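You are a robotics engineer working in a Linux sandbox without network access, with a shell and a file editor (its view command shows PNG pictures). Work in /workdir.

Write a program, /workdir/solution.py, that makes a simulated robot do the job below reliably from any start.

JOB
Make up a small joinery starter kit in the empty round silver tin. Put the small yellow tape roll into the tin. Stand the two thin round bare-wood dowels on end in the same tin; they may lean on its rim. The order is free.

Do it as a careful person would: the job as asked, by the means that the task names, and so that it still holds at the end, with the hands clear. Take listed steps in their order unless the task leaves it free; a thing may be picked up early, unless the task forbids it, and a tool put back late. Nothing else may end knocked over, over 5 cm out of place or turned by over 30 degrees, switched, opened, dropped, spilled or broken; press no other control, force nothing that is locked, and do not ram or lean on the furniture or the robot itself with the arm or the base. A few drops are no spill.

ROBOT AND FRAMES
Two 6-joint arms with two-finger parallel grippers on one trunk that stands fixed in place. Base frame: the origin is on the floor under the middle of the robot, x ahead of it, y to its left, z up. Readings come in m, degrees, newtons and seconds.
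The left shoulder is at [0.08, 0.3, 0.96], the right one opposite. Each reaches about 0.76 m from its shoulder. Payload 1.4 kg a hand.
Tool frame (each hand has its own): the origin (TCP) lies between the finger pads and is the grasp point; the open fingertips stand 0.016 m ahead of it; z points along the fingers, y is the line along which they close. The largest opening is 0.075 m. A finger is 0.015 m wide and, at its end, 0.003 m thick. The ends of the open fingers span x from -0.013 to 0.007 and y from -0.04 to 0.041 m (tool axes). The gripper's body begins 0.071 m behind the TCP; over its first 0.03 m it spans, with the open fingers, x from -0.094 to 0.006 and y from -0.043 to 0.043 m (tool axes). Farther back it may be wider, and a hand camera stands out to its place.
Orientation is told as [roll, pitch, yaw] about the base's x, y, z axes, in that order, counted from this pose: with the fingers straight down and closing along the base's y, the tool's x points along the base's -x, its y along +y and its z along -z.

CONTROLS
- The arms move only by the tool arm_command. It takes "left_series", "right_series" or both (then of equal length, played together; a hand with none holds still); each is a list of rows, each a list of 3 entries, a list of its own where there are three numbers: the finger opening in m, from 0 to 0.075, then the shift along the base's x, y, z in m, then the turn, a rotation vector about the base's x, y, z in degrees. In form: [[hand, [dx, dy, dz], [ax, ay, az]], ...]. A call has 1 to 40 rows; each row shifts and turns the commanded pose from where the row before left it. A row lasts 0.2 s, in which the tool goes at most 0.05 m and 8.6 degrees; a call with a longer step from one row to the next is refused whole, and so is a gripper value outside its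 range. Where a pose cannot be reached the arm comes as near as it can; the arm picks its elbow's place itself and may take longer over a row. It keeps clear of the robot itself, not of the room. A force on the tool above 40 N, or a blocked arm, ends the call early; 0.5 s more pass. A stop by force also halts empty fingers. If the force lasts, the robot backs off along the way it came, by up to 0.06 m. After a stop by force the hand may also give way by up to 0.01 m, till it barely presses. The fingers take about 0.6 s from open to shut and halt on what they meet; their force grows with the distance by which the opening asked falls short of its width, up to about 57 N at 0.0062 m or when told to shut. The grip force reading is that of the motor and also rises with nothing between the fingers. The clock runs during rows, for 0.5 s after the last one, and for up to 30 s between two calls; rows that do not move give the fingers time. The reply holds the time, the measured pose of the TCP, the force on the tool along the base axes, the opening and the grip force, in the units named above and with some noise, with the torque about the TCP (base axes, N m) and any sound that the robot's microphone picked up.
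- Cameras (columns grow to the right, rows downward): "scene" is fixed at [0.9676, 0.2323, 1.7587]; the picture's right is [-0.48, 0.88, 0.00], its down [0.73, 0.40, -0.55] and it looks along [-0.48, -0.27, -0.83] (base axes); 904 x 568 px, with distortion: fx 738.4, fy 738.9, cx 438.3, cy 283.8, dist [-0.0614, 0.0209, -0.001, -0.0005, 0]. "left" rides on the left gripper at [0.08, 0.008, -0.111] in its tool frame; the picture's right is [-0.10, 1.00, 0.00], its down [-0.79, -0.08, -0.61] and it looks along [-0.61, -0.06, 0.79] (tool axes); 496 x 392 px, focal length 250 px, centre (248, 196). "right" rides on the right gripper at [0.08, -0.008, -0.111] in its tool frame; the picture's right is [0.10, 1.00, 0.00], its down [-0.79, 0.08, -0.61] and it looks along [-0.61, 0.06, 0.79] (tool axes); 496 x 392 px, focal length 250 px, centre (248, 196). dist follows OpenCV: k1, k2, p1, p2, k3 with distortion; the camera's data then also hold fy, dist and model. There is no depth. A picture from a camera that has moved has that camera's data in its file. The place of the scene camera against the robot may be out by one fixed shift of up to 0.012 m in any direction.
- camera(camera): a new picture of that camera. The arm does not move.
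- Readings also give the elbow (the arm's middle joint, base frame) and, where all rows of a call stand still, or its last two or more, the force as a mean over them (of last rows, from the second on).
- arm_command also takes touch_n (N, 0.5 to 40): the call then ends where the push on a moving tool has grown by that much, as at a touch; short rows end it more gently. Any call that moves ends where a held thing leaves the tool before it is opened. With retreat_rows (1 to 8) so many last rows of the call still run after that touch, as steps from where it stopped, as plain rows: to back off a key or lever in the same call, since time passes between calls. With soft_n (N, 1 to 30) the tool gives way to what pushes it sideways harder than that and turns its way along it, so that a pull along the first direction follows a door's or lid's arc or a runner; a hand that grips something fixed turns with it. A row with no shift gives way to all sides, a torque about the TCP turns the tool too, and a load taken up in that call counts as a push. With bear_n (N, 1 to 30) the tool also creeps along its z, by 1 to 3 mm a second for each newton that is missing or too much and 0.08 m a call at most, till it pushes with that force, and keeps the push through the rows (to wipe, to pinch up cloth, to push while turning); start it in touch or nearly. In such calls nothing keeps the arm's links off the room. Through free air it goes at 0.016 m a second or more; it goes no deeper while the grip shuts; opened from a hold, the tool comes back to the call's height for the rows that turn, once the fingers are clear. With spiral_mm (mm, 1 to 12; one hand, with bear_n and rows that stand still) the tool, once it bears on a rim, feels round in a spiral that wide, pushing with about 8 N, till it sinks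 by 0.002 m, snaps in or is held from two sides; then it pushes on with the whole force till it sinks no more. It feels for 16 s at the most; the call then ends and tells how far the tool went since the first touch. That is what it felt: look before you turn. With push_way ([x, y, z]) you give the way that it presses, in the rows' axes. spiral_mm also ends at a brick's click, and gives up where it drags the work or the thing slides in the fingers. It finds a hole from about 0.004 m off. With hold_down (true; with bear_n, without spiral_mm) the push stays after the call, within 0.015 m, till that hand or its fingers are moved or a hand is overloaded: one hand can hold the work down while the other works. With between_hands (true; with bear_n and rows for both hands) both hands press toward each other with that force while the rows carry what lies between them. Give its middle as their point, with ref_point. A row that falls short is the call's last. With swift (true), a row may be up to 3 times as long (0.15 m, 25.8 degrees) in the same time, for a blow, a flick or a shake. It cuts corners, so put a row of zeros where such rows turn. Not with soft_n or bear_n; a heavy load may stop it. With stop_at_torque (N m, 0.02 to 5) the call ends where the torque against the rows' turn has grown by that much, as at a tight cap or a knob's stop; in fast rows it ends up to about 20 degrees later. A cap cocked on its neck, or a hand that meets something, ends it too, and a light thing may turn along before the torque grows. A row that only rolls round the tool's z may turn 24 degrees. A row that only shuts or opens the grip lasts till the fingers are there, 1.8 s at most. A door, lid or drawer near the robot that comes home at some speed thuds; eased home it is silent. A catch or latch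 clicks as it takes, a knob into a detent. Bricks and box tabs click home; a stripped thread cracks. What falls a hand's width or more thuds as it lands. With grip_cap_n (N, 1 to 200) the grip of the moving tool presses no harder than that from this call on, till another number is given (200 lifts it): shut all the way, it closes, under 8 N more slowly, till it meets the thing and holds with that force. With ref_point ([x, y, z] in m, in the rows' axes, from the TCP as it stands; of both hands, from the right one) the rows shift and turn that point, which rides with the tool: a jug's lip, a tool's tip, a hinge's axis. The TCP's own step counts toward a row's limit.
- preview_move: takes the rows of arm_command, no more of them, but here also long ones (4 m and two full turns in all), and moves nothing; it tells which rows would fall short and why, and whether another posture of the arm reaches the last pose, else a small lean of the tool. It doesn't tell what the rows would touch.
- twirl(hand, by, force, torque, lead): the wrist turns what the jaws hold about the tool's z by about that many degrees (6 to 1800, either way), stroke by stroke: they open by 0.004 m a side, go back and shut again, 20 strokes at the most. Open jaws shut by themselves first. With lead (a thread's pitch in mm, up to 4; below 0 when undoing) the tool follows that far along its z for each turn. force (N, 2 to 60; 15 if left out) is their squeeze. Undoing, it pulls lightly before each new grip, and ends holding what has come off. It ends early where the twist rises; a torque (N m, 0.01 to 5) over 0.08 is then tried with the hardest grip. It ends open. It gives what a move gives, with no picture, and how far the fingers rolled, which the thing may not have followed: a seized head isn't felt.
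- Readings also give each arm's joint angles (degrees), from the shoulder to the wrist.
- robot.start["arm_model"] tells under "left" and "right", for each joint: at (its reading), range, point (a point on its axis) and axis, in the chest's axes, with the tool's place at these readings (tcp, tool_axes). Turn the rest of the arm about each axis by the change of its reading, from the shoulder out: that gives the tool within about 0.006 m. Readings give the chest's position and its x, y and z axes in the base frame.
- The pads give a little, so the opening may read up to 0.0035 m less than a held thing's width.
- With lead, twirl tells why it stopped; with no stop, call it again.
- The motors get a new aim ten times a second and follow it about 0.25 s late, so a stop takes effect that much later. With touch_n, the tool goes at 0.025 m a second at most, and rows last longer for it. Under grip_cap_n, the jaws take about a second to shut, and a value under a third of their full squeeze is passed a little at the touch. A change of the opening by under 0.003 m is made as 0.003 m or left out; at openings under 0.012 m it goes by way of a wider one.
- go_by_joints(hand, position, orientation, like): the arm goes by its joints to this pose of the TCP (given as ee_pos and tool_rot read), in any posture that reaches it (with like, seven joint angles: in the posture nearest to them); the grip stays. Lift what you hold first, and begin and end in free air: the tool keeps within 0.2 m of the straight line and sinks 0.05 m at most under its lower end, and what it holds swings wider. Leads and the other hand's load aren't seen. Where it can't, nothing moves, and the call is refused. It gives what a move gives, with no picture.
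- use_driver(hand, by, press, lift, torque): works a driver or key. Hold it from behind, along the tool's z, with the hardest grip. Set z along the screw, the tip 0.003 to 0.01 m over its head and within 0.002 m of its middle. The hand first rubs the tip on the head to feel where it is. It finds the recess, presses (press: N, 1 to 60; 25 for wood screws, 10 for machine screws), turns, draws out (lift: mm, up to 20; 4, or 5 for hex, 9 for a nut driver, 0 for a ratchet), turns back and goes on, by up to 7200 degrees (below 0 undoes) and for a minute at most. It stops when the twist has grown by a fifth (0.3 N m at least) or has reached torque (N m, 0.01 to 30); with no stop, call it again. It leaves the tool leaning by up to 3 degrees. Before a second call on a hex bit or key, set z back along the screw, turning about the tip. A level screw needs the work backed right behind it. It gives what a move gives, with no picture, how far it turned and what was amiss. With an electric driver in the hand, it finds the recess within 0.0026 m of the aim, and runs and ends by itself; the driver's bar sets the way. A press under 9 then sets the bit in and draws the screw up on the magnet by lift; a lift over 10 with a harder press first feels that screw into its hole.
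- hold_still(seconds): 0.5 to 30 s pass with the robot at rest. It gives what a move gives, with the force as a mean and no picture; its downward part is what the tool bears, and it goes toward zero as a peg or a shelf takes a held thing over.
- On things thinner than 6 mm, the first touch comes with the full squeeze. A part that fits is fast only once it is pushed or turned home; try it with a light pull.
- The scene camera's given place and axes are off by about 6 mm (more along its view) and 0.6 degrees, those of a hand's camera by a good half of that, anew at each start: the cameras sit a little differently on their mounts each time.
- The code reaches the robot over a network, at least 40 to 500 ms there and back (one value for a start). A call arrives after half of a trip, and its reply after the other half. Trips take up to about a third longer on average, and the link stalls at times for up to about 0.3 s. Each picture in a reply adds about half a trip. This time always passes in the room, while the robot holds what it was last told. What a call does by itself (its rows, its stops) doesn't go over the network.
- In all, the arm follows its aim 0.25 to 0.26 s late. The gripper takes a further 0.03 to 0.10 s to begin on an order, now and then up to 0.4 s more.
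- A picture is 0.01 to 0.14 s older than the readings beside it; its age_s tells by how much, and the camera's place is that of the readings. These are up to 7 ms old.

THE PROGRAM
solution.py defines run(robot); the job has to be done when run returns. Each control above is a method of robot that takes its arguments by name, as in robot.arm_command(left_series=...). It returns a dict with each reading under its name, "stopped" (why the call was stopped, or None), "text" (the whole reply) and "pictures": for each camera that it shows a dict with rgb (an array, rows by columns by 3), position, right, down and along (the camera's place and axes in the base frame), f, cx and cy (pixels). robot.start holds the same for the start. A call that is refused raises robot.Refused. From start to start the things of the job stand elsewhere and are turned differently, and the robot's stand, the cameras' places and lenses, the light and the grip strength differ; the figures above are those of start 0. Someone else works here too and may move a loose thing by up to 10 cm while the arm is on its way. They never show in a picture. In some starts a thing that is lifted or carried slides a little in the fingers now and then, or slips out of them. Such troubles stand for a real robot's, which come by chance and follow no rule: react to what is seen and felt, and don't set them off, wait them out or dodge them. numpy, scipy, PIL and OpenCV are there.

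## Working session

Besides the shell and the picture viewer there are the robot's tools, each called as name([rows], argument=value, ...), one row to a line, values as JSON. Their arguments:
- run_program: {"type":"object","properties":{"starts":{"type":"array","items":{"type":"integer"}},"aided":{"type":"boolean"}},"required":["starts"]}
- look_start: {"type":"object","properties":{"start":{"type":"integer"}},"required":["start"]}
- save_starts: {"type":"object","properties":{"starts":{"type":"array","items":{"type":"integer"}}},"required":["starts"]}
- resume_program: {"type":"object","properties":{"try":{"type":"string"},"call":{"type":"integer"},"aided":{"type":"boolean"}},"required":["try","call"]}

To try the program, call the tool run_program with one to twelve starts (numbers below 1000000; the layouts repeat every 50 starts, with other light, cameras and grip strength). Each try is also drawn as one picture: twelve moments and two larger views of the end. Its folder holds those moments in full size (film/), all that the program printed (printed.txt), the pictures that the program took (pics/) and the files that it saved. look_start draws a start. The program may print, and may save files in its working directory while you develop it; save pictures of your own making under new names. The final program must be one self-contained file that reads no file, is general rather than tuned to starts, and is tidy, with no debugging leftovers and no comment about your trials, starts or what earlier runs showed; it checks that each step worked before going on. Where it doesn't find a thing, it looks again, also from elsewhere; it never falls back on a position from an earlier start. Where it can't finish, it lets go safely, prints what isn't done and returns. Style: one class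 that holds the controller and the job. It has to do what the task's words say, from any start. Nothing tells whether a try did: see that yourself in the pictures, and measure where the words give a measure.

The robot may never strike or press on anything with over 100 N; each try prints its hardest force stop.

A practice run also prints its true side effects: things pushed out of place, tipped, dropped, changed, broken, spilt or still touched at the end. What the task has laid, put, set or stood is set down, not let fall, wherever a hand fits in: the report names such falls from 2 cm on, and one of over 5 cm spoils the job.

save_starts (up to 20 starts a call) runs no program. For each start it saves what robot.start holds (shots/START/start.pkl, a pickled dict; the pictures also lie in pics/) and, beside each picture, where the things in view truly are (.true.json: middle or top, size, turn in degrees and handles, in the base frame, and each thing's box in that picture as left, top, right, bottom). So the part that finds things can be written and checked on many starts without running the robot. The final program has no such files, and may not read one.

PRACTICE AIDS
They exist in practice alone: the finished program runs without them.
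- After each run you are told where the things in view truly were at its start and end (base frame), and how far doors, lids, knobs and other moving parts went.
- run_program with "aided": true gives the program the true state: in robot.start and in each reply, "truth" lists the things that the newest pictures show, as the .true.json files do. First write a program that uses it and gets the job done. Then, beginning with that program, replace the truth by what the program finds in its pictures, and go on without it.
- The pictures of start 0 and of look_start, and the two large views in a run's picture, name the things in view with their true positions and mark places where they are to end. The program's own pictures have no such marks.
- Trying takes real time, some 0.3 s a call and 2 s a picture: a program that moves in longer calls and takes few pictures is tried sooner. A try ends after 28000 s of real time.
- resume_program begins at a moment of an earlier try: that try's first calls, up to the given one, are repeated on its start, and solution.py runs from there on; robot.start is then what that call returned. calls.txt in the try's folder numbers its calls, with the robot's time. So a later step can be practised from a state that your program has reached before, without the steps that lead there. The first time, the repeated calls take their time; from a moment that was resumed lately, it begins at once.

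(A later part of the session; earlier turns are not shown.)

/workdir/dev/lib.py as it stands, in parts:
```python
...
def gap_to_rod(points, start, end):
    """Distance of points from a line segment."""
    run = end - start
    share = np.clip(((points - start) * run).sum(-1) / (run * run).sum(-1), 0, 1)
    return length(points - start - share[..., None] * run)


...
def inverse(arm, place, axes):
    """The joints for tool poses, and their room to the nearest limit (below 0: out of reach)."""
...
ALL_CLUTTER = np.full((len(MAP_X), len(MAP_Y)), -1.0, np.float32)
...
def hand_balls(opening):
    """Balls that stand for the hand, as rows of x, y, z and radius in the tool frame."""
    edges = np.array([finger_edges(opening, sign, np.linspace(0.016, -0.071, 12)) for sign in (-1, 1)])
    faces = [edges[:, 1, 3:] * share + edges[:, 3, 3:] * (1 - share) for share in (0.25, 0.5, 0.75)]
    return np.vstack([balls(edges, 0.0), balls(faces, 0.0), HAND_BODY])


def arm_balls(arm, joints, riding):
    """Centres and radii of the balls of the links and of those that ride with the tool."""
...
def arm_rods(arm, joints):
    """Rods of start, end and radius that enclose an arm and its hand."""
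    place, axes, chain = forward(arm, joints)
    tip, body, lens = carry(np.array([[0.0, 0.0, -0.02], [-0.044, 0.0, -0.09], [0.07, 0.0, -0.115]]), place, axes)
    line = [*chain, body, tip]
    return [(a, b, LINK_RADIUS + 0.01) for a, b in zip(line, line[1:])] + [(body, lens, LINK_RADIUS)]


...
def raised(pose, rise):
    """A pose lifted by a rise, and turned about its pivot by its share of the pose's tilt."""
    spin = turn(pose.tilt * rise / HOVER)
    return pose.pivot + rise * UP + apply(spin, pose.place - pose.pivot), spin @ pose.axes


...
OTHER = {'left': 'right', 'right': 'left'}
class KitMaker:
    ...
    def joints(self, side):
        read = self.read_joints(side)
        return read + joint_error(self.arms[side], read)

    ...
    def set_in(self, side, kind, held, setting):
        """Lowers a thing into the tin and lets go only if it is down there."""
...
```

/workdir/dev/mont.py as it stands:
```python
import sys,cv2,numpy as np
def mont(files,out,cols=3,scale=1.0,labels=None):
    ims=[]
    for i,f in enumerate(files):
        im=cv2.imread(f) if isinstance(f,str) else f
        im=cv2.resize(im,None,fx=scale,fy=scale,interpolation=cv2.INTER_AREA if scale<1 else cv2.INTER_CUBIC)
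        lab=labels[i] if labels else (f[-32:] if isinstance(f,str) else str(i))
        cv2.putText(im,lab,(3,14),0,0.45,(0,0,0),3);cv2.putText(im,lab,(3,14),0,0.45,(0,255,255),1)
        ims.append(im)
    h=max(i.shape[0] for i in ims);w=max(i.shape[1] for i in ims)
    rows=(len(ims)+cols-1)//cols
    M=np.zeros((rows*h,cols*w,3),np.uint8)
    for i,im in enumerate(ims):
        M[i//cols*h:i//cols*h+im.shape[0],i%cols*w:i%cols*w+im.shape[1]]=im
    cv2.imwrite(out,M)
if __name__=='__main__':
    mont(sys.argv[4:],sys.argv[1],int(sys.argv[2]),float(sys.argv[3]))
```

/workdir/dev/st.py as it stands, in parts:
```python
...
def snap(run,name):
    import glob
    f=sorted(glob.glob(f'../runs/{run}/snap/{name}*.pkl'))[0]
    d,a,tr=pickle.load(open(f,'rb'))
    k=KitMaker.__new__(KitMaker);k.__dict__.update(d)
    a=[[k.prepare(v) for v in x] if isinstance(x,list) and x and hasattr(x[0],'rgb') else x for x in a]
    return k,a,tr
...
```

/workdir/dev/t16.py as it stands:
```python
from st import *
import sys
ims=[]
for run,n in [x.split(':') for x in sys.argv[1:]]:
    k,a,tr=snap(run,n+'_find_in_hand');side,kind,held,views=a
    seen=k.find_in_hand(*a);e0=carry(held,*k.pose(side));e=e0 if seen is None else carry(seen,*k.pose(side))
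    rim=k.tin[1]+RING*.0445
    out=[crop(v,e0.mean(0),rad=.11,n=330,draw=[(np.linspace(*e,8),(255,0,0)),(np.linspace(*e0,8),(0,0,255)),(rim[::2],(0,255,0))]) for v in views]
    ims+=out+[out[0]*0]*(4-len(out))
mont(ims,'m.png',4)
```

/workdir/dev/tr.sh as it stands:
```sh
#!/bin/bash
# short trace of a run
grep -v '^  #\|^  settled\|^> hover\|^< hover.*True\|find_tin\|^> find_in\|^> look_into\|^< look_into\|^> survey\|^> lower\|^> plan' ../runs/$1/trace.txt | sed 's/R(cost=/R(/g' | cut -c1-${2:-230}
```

```bash
cd /workdir/dev; for s in 5 17 2 4; do echo == $s; ./tr.sh 011_start$s 190 | grep '^!\|< survey\|< take\|> set_in\|< lower.*False\|lay_down\|hover\|< plan'; done | cut -c1-210; du -sh ../runs
```

```text
== 5
< survey #80 tin [0.617,0.002,0.89] tape ['[0.646,-0.207,0.89]'] in None lying ['[0.64,0.229,0.895]', '[0.508,0.069,0.895]'] standing [] cpu 6
< plan #80 R(11.02,side=right,grasp=R(0.986,key=[1,32],held=[[0.008,-0.022,0.021],[-0.002,-0.022,0.005]]),aside=None) cpu 4.2
< lower #90 False cpu 0.0
< take #93 False cpu 0.3
< survey #111 tin [0.616,0.001,0.89] tape ['[0.645,-0.206,0.89]'] in None lying ['[0.64,0.227,0.895]', '[0.508,0.07,0.895]'] standing [] cpu 4
< plan #111 R(11.01,side=right,grasp=R(0.9788,key=[1,32],held=[[0.008,-0.022,0.021],[-0.002,-0.022,0.005]]),aside=None) cpu 4.4
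! #123 stopped in row 5 (right hand): the held thing left the tool; the commanded pose is now the measured one {'stopped in row 5 (right hand)': 'the held thing left the tool; the commanded 
< take #124 False cpu 0.3
< survey #143 tin [0.617,0.002,0.89] tape ['[0.646,-0.201,0.89]'] in None lying ['[0.637,0.229,0.895]', '[0.507,0.072,0.895]'] standing [] cpu 4
< plan #143 R(11.14,side=right,grasp=R(1.111,key=[1,32],held=[[0.008,-0.022,0.021],[-0.002,-0.022,0.005]]),aside=None) cpu 4.2
< take #154 True cpu 0.3
> set_in #163 right tape [[0.01,-0.024,0.022],[0.0,-0.024,0.006]] R(7.869,fall=0.02438,room=0.005484)
< survey #199 tin [0.618,0.003,0.89] tape [] in [5.0, 6.5, 4.0] lying ['[0.64,0.227,0.895]', '[0.507,0.073,0.895]'] standing [] cpu 6
< plan #199 R(1.911,side=left,grasp=R(1.107,key=[180,32,0.126],held=[[-0.106,0.0,0.081],[0.013,-0.0,0.006]]),aside=None) cpu 0.2
< plan #199 R(1.704,side=left,grasp=R(1.409,key=[0,16,0.115],held=[[0.112,0.0,-0.018],[-0.023,0.0,0.02]]),aside=None) cpu 0.3
< take #212 True cpu 0.2
> set_in #221 left dowel [[0.111,-0.0,-0.021],[-0.023,-0.0,0.016]] R(0.5336)
< survey #261 tin [0.618,0.003,0.89] tape [] in [2.9, 8.2, 4.0] lying ['[0.64,0.227,0.895]'] standing [([-14.8, 15.5, 10.9], 41)] cpu 5
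< plan #261 R(3.841,side=left,grasp=R(0.6465,key=[180,32,0.115],held=[[-0.097,-0.0,0.075],[0.022,0.0,0.001]]),aside=None) cpu 0.5
< take #272 True cpu 0.3
> set_in #276 left dowel [[-0.082,-0.001,0.091],[0.015,-0.0,-0.01]] R(3.498)
< survey #317 tin [0.617,0.003,0.89] tape [] in [4.2, 7.4, 4.0] lying ['[0.61,0.08,0.895]'] standing [([-17.9, 19.1, 3.5], 40)] cpu 6
< plan #317 R(4.789,side=left,grasp=R(1.688,key=[180,40,0.115],held=[[-0.087,-0.0,0.09],[0.02,-0.0,-0.0]]),aside=None) cpu 0.5
< take #324 False cpu 0.2
< survey #354 tin [0.617,0.001,0.89] tape [] in [5.0, 8.8, 4.0] lying ['[0.56,0.129,0.895]'] standing [([-16.8, 19.4, 5.4], 40)] cpu 6
< plan #354 R(3.964,side=left,grasp=R(1.107,key=[180,32,0.126],held=[[-0.106,0.0,0.081],[0.013,-0.0,0.006]]),aside=None) cpu 0.5
< take #365 True cpu 0.2
> set_in #374 left dowel [[-0.104,-0.001,0.078],[0.016,-0.003,0.005]] R(3.507)
< survey #419 tin [0.617,0.002,0.89] tape [] in [4.5, 7.9, 4.0] lying [] standing [([20.6, 6.0, 5.4], 34), ([1.5, 14.5, -0.2], 34)] cpu 6
== 17
< survey #82 tin [0.59,-0.085,0.884] tape ['[0.654,-0.245,0.884]'] in None lying ['[0.559,0.139,0.889]', '[0.508,0.226,0.889]'] standing [] cpu 7
< plan #82 R(4.663,side=right,grasp=R(2.017,key=[-1,32],held=[[0.01,0.022,0.024],[0.0,0.022,0.008]]),aside=None) cpu 0.6
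< take #93 True cpu 0.3
> set_in #101 right tape [[0.007,0.023,0.024],[-0.002,0.023,0.007]] R(3.232,fall=0.01223,room=0.00531)
< lower #104 False cpu 0.0
> set_in #116 right tape [[0.006,0.024,0.024],[-0.003,0.024,0.008]] R(3.062,fall=0.01208,room=0.005453)
< survey #157 tin [0.591,-0.087,0.884] tape [] in [6.4, 0.3, 4.0] lying ['[0.521,0.217,0.889]', '[0.559,0.138,0.889]'] standing [] cpu 6
< plan #157 R(0.9531,side=left,grasp=R(0.5701,key=[0,16,0.115],held=[[0.112,-0.0,-0.019],[-0.023,-0.0,0.019]]),aside=None) cpu 0.2
< plan #157 R(2.882,side=left,grasp=R(1.107,key=[180,32,0.126],held=[[-0.106,-0.0,0.081],[0.013,0.0,0.006]]),aside=None) cpu 0.3
< take #170 True cpu 0.3
> set_in #179 left dowel [[0.111,-0.001,-0.022],[-0.023,-0.001,0.018]] R(0.4092)
< survey #221 tin [0.589,-0.087,0.884] tape [] in [7.2, 3.1, 4.0] lying ['[0.56,0.138,0.889]'] standing [([1.4, 11.5, 6.7], 35)] cpu 6
< plan #221 R(6.684,side=left,grasp=R(1.638,key=[180,40,0.126],held=[[-0.096,0.0,0.095],[0.012,-0.0,0.006]]),aside=None) cpu 0.8
! #232 stopped in row 5 (left hand): the held thing left the tool; the commanded pose is now the measured one {'stopped in row 5 (left hand)': 'the held thing left the tool; the commanded po
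< take #233 False cpu 0.2
< survey #262 tin [0.59,-0.086,0.884] tape [] in [6.4, 3.2, 4.0] lying ['[0.554,0.137,0.889]'] standing [([3.8, 13.4, 5.0], 36)] cpu 5
< plan #262 R(8.59,side=left,grasp=R(1.638,key=[180,40,0.126],held=[[-0.096,0.0,0.095],[0.012,-0.0,0.006]]),aside=None) cpu 2.3
< take #275 True cpu 0.3
> set_in #283 left dowel [[-0.095,-0.0,0.094],[0.014,-0.001,0.006]] R(7.112)
< survey #321 tin [0.59,-0.088,0.884] tape [] in [6.6, 2.7, 4.0] lying [] standing [([0.2, 12.6, 6.5], 36), ([20.3, -0.2, 7.8], 34)] cpu 6
== 2
< survey #91 tin [0.528,-0.114,0.884] tape ['[0.539,-0.298,0.884]'] in None lying ['[0.559,0.188,0.889]', '[0.4,0.242,0.889]'] standing [] cpu 6
< plan #91 R(2.95,side=right,grasp=R(0.3086,key=[-1,32],held=[[0.008,0.022,0.021],[-0.002,0.022,0.005]]),aside=None) cpu 1.1
< take #98 False cpu 0.3
< survey #116 tin [0.528,-0.114,0.884] tape ['[0.548,-0.233,0.884]'] in None lying ['[0.4,0.24,0.889]', '[0.56,0.187,0.889]'] standing [] cpu 4
< plan #116 R(2.95,side=right,grasp=R(0.3086,key=[-1,32],held=[[0.008,0.022,0.021],[-0.002,0.022,0.005]]),aside=None) cpu 0.8
< take #127 True cpu 0.2
> set_in #135 right tape [[0.009,0.023,0.02],[-0.001,0.023,0.004]] R(3.297,fall=0.01617,room=0.006454)
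< survey #172 tin [0.526,-0.114,0.884] tape [] in [4.3, 3.1, 4.0] lying ['[0.559,0.188,0.889]', '[0.399,0.241,0.889]'] standing [] cpu 6
< plan #172 R(1.283,side=left,grasp=R(0.9928,key=[0,16,0.115],held=[[0.112,-0.0,-0.018],[-0.023,-0.0,0.02]]),aside=None) cpu 0.3
< plan #172 R(0.4661,side=left,grasp=R(0.1675,key=[0,16,0.115],held=[[0.112,0.0,-0.019],[-0.023,0.0,0.019]]),aside=None) cpu 0.2
< take #184 True cpu 0.3
> set_in #193 left dowel [[0.112,-0.001,-0.02],[-0.023,-0.002,0.018]] R(0.3783)
< survey #232 tin [0.526,-0.114,0.884] tape [] in [1.2, 4.4, 4.0] lying ['[0.56,0.188,0.889]'] standing [([-3.1, 11.2, 4.0], 35)] cpu 6
< plan #232 R(6.932,side=left,grasp=R(1.177,key=[0,-8,0.115],held=[[0.115,0.0,0.028],[-0.024,-0.0,0.008]]),aside=None) cpu 0.8
< take #243 True cpu 0.2
> set_in #251 left dowel [[0.115,0.001,0.028],[-0.024,0.0,0.011]] R(5.802)
< survey #290 tin [0.525,-0.114,0.884] tape [] in [4.6, 1.2, 4.0] lying [] standing [([16.4, 0.6, 7.4], 31), ([1.5, 9.0, 2.9], 33)] cpu 5
== 4
< survey #79 tin [0.439,0.027,0.884] tape ['[0.44,-0.255,0.884]'] in None lying ['[0.587,0.274,0.889]', '[0.595,0.058,0.889]'] standing [] cpu 6
< plan #79 R(2.717,side=right,grasp=R(0,key=[-1,22],held=[[0.005,0.022,0.022],[-0.003,0.022,0.005]]),aside=None) cpu 1.0
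< take #90 True cpu 0.3
> set_in #98 right tape [[0.006,0.023,0.022],[-0.001,0.023,0.004]] R(2.892,fall=0.01608,room=0.006599)
< survey #141 tin [0.435,0.024,0.884] tape [] in [3.1, -0.2, 4.0] lying ['[0.587,0.274,0.889]', '[0.594,0.056,0.889]'] standing [] cpu 6
< plan #141 R(1.668,side=left,grasp=R(1.14,key=[180,32,0.115],held=[[-0.097,0.0,0.075],[0.022,0.0,0.001]]),aside=None) cpu 0.2
< plan #141 R(2.47,side=right,grasp=R(2.077,key=[180,40,0.115],held=[[-0.087,0.0,0.09],[0.02,-0.0,-0.0]]),aside=None) cpu 0.3
< take #154 True cpu 0.3
! #158  {'right hand out of reach, approached as far as the arm can': 'row 37 (row 37: the arm would meet the other arm; short by 0.003 m and 3.0 degrees)'}
! #159  {'right hand out of reach, approached as far as the arm can': 'row 11 (row 11: the arm would meet the other arm; short by 0.003 m and 3.0 degrees)'}
! #160  {'right hand out of reach, approached as far as the arm can': 'row 1 (row 1: the arm would meet the other arm; short by 0.006 m and 2.0 degrees)'}
> set_in #162 left dowel [[-0.092,0.001,0.07],[0.026,-0.0,-0.005]] R(1.313)
! #164  {'left hand out of reach, approached as far as the arm can': 'row 1 (row 1: the arm would meet the other arm; short by 0.008 m and 1.0 degrees)'}
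< lower #164 False cpu 0.0
> set_in #173 left dowel [[-0.092,0.001,0.069],[0.027,0.0,-0.006]] R(1.608)
! #177  {'left hand out of reach, approached as far as the arm can': 'row 5 (row 5: the arm would meet the other arm; short by 0.004 m and 0.0 degrees)'}
! #178  {'left hand out of reach, approached as far as the arm can': 'row 1 (row 1: the arm would meet the other arm; short by 0.003 m and 0.0 degrees)'}
< lower #178 False cpu 0.0
! #185  {'right hand out of reach, approached as far as the arm can': 'row 28 (row 28: the arm would meet the other arm; short by 0.003 m and 6.0 degrees)'}
> set_in #189 left dowel [[-0.091,0.001,0.07],[0.027,0.0,-0.006]] R(1.574)
< survey #228 tin [0.438,0.024,0.884] tape [] in [-0.8, -3.0, 4.0] lying ['[0.596,0.06,0.889]'] standing [([-1.5, -15.4, 7.1], 37)] cpu 7
< plan #228 R(7.816,side=right,grasp=R(2.13,key=[180,40,0.115],held=[[-0.087,0.0,0.09],[0.02,0.0,-0.0]]),aside=None) cpu 1.0
< take #242 True cpu 0.3
! #246  {'left hand out of reach, approached as far as the arm can': 'row 25 (row 25: the arm would meet the other arm; short by 0.004 m and 5.0 degrees)'}
> set_in #250 right dowel [[-0.079,-0.0,0.097],[0.022,0.001,0.001]] R(5.992)
< survey #290 tin [0.438,0.023,0.884] tape [] in [1.4, 1.6, 4.0] lying [] standing [([-5.9, 13.9, 4.8], 33), ([-0.1, -11.3, 2.6], 34)] cpu 6
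3.9G	../runs
```

```bash
cd /workdir/dev; rm -rf ../runs/011_start0/pics ../runs/011_start3/pics; df -h /workdir | tail -1; sed -n '/> take #80/,/< take/p' ../runs/011_start5/trace.txt | cut -c1-130 | tail -19; echo; sed -n '/> set_in #101/,/< set_in/p' ../runs/011_start17/trace.txt | cut -c1-130; echo;  sed -n '/> deliver #272/,/> survey/p' ../runs/011_start5/trace.txt | cut -c1-190
```

```text
/dev/vda        252G  5.1G   77G   7% /
> find_tin #84 
    fit_resting tin [('[0.616,0.001,0.927]', 0.77)]
< find_tin #84 True cpu 0.1
    fit_resting tape [('[0.644,-0.206,0.899]', 0.82)]
  #85 t270 r 9 [0.6402, -0.1825, 0.9499] F [1.8, -0.1, 1.1] op 0.04 0.1  
  #86 t272 r 2 [0.6409, -0.1842, 0.9433] F [9.2, 2.5, 1.6] op 0.04 0.0  
  settled [1.4, -1.0, -2.2] [0.1 0.  0.2]
  #87 pic right tape[0.656,-0.206,0.889] t0 tin[0.625,0.004,0.918] t0 dowel[0.645,0.232,0.885] t0 dowel[0.515,0.072,0.885] t0
    fit_resting tape [('[0.648,-0.208,0.899]', 0.78)]
> lower #87 right R(cost=0.986,key=[1,32],held=[[0.008,-0.022,0.021],[-0.002,-0.022,0.005]]) [0.02]
  #88 t274 r 2 [0.6452, -0.1845, 0.9398] F [-13.6, -2.2, -3.7] op 0.04 0.3  
  #89 t275 r 2 [0.6434, -0.1847, 0.9302] F [-5.8, -0.5, -3.0] op 0.04 0.1  
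  #90 t276 r 2 [0.6461, -0.1847, 0.9456] F [4.3, 0.6, -1.4] op 0.04 0.1  
  settled [2.4, 0.1, 10.1] [-0.1 -1.  -0.1]
< lower #90 False cpu 0.0
  #91 t278 r 3 [0.6461, -0.1846, 0.9456] F [4.2, 1.1, 0.2] op 0.04 0.1  
  #92 t279 r 2 [0.6444, -0.1846, 0.9453] F [9.3, 1.4, 0.8] op 0.04 0.0  
  #93 t282 r 9 [0.6442, -0.1848, 1.01] F [5.4, 0.2, 0.4] op 0.04 0.0  
< take #93 False cpu 0.3

> set_in #101 right tape [[0.007,0.023,0.024],[-0.002,0.023,0.007]] R(cost=3.232,fall=0.01223,room=0.00531)
> lower #101 right R(cost=3.232,fall=0.01223,room=0.00531) [0.095,0.06,0.03]
  settled [0.4, -1.4, 1.8] [-0.  -0.  -0.1]
  #102 t279 r 6 [0.6109, -0.0857, 0.9966] F [-4.0, -1.9, -0.6] op 0.0145 52.3  
  #103 t280 r 2 [0.6158, -0.0828, 0.9947] F [-0.1, 0.1, -0.9] op 0.0145 51.9  
  #104 t281 r 2 [0.61, -0.0849, 0.9867] F [7.3, 2.5, 1.5] op 0.0145 51.4  
  settled [-3.4, -0.7, -9.0] [-0.4  1.4  0.3]
< lower #104 False cpu 0.0
  #105 t283 r 3 [0.6153, -0.0834, 1.0] F [6.2, 2.1, 1.5] op 0.0145 52.0  
  #106 t284 r 5 [0.6109, -0.085, 1.0244] F [0.6, 0.2, -2.6] op 0.0145 52.2  
< set_in #106 None cpu 0.0

> deliver #272 left dowel [[-0.097,-0.0,0.075],[0.022,0.0,0.001]]
> hover #272 left R(cost=3.523)
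  #273 t832 l 40 [0.5619, 0.0587, 1.086] F [-4.6, 5.6, -2.2] op 0.0083 50.0  
  #274 t834 l 7 [0.5729, 0.053, 1.0801] F [-3.8, 4.4, -0.2] op 0.0083 49.9  
< hover #274 True cpu 0.3
  #275 pic scene tape[0.628,0.01,0.893] t0 tin[0.625,0.004,0.918] t0 dowel[0.63,0.08,1.063] t101 dowel[0.648,-0.011,0.943] t54
  #276 pic left tape[0.628,0.01,0.893] t0 tin[0.625,0.004,0.918] t0 dowel[0.63,0.08,1.063] t101 dowel[0.648,-0.011,0.943] t54
> find_tin #276 
    fit_resting tin [('[0.617,0.003,0.927]', 0.83)]
< find_tin #276 True cpu 0.1
> find_in_hand #276 left dowel [[-0.097,-0.0,0.075],[0.022,0.0,0.001]]
    fit dowel [('[0.602,0.042,1.045]', 0.56)]
    fit dowel [('[0.602,0.042,1.045]', 0.56)]
< find_in_hand #276 [[-0.082,-0.001,0.091],[0.015,-0.0,-0.01]] cpu 0.3
> set_in #276 left dowel [[-0.082,-0.001,0.091],[0.015,-0.0,-0.01]] R(cost=3.498)
> lower #276 left R(cost=3.498) [0.095,0.06,0.03]
  #277 t839 l 11 [0.576, 0.0585, 1.0817] F [-2.3, 2.0, -3.1] op 0.0083 50.1  
  #278 t840 l 2 [0.5766, 0.0593, 1.0847] F [0.0, -0.5, -1.5] op 0.0083 50.3  
  settled [0.1, 1.3, -3.3] [0.4 0.1 0.1]
  #279 t842 l 5 [0.5839, 0.054, 1.0555] F [0.0, -0.5, 1.3] op 0.0083 50.1  
  settled [0.8, -0.5, -1.6] [-0.2 -0.2  0.1]
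  #280 t844 l 4 [0.5893, 0.0506, 1.0273] F [-7.3, 6.9, -3.5] op 0.0083 50.2  
  settled [0.4, -0.8, -2.8] [-0.1 -0.1  0.2]
  #281 t846 l 7 [0.5935, 0.0485, 1.0025] F [-5.9, 4.0, -0.2] op 0.0083 49.9  
< lower #281 True cpu 0.0
  #282 pic scene tape[0.628,0.01,0.893] t0 tin[0.625,0.004,0.918] t0 dowel[0.644,0.07,0.966] t103 dowel[0.648,-0.011,0.943] t54
  #283 pic right tape[0.628,0.01,0.893] t0 tin[0.625,0.004,0.918] t0 dowel[0.644,0.07,0.966] t103 dowel[0.648,-0.011,0.943] t54
> find_in_hand #283 left dowel [[-0.082,-0.001,0.091],[0.015,-0.0,-0.01]]
    fit dowel [('[0.603,0.029,0.955]', 0.28)]
    fit dowel [('[0.585,0.021,0.969]', 0.28)]
< find_in_hand #283 None cpu 0.2
  #284 t849 l 3 [0.5937, 0.049, 1.0027] F [-5.5, 5.2, -1.3] op 0.0243 0.1  
  #285 t851 l 4 [0.589, 0.0508, 1.0229] F [-1.3, 1.7, -2.0] op 0.0243 0.1  
  #286 t853 l 5 [0.5838, 0.055, 1.0516] F [9.0, -8.4, 1.7] op 0.0243 0.1  
  #287 t855 l 5 [0.5778, 0.0577, 1.0849] F [8.0, -9.1, 2.7] op 0.0243 0.1  
< set_in #287 None cpu 0.3
< deliver #287 None cpu 1.7
> survey #287 
```

```bash
cd /workdir/dev; OMP_NUM_THREADS=1 python t16.py 011_start5:276 011_start5:283;  sed -n '/> take #261/,/< take/p' ../runs/011_start5/trace.txt | cut -c1-130 | tail -9
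```

```text
> lower #267 left R(cost=0.6465,key=[180,32,0.115],held=[[-0.097,-0.0,0.075],[0.022,0.0,0.001]]) [0.02]
  #268 t814 l 2 [0.5962, 0.2428, 0.9215] F [-6.2, 0.4, -1.2] op 0.0296 0.0  
  settled [-1.3, 0.6, -2.7] [0.3 0.6 0.1]
  #269 t816 l 6 [0.5976, 0.2424, 0.9011] F [1.4, 1.1, 2.5] op 0.0296 0.0  
< lower #269 True cpu 0.0
  #270 t818 l 3 [0.5991, 0.2424, 0.9011] F [3.6, 0.0, 2.4] op 0.0084 50.1  
  #271 t820 l 5 [0.5962, 0.2408, 0.9302] F [-4.3, 0.9, -3.9] op 0.0084 50.2  
  #272 t822 l 9 [0.5977, 0.2421, 0.9959] F [-9.1, 0.3, -3.4] op 0.0084 49.9  
< take #272 True cpu 0.3
```

View /workdir/dev/m.png

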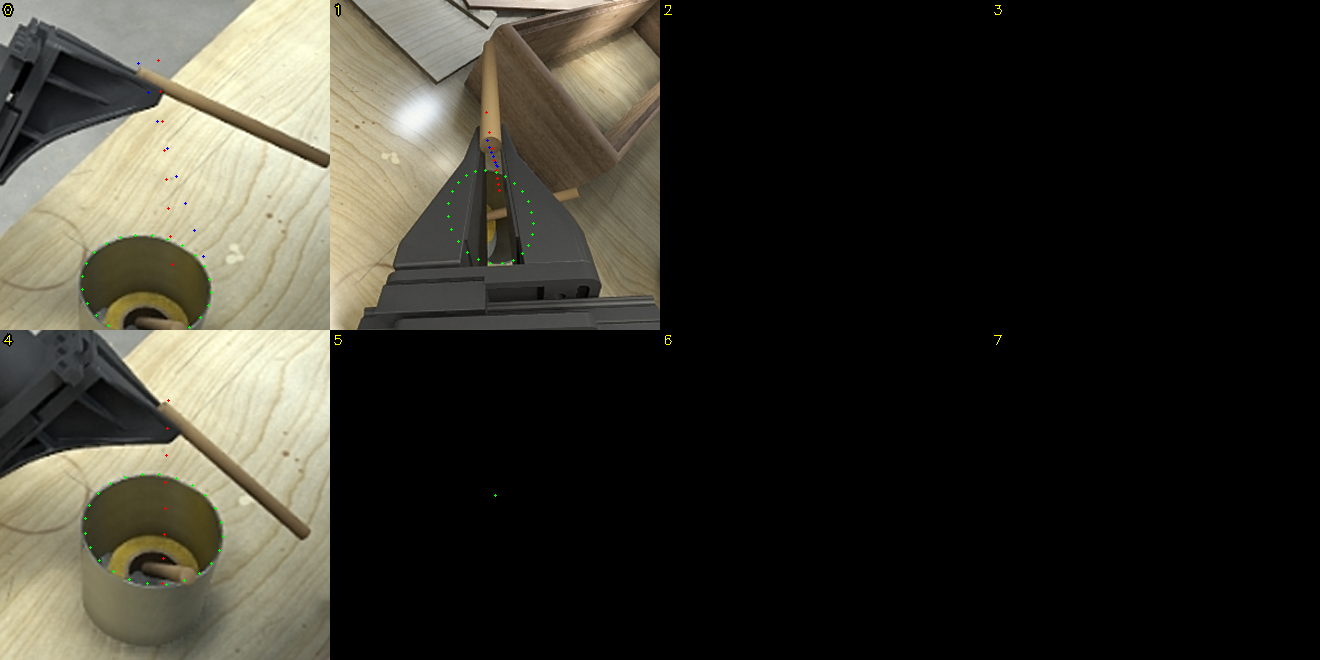

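```bash
cd /workdir/dev; cat > t17.py <<'E'
from st import *
import glob
for run in ('011_start4','011_start2','011_start17','010_start7'):
  for f in sorted(glob.glob(f'../runs/{run}/snap/*set_in.pkl')):
    k,a,tr=snap(run,f.split('/')[-1][:-4]);side,kind,held,setting=a
    o=OTHER[side]
    w=Record(bench=0,edge=9,clutter=-ALL_CLUTTER,drums=[],rods=arm_rods(k.arms[o],k.joints(o)))
    q=[k.joints(side)]+[inverse(k.arms[side],*raised(setting,r))[0] for r in (.06,0)]
    c,r=arm_balls(k.arms[side],np.array(q),hand_balls(.01))
    G=np.array([gap_to_rod(c,s,e)-rr-r for s,e,rr in w.rods])
    print(run,f[-14:-11],G.min((0,2)).round(3),np.unravel_index(G[:,0].argmin(),G[:,0].shape),len(r))
E
OMP_NUM_THREADS=1 python t17.py
```

```text
011_start4 098 [0.015 0.013 0.037] (np.int64(4), np.int64(159)) 176
011_start4 162 [0.026 0.033 0.061] (np.int64(4), np.int64(159)) 176
011_start4 173 [0.001 0.001 0.009] (np.int64(4), np.int64(159)) 176
011_start4 189 [ 0.003 -0.002  0.016] (np.int64(4), np.int64(159)) 176
011_start4 250 [-0.01  -0.009  0.015] (np.int64(4), np.int64(157)) 176
011_start2 135 [0.048 0.056 0.064] (np.int64(4), np.int64(159)) 176
011_start2 193 [0.021 0.016 0.018] (np.int64(4), np.int64(166)) 176
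011_start2 251 [0.016 0.015 0.031] (np.int64(4), np.int64(166)) 176
011_start17 101 [0.06  0.071 0.07 ] (np.int64(4), np.int64(159)) 176
011_start17 116 [0.063 0.08  0.088] (np.int64(4), np.int64(159)) 176
011_start17 179 [0.007 0.007 0.033] (np.int64(4), np.int64(157)) 176
011_start17 283 [0.049 0.07  0.091] (np.int64(4), np.int64(6)) 176
010_start7 126 [0.021 0.027 0.04 ] (np.int64(4), np.int64(159)) 176
010_start7 218 [0.014 0.019 0.038] (np.int64(4), np.int64(160)) 176
010_start7 276 [0.037 0.032 0.048] (np.int64(4), np.int64(43)) 176
```

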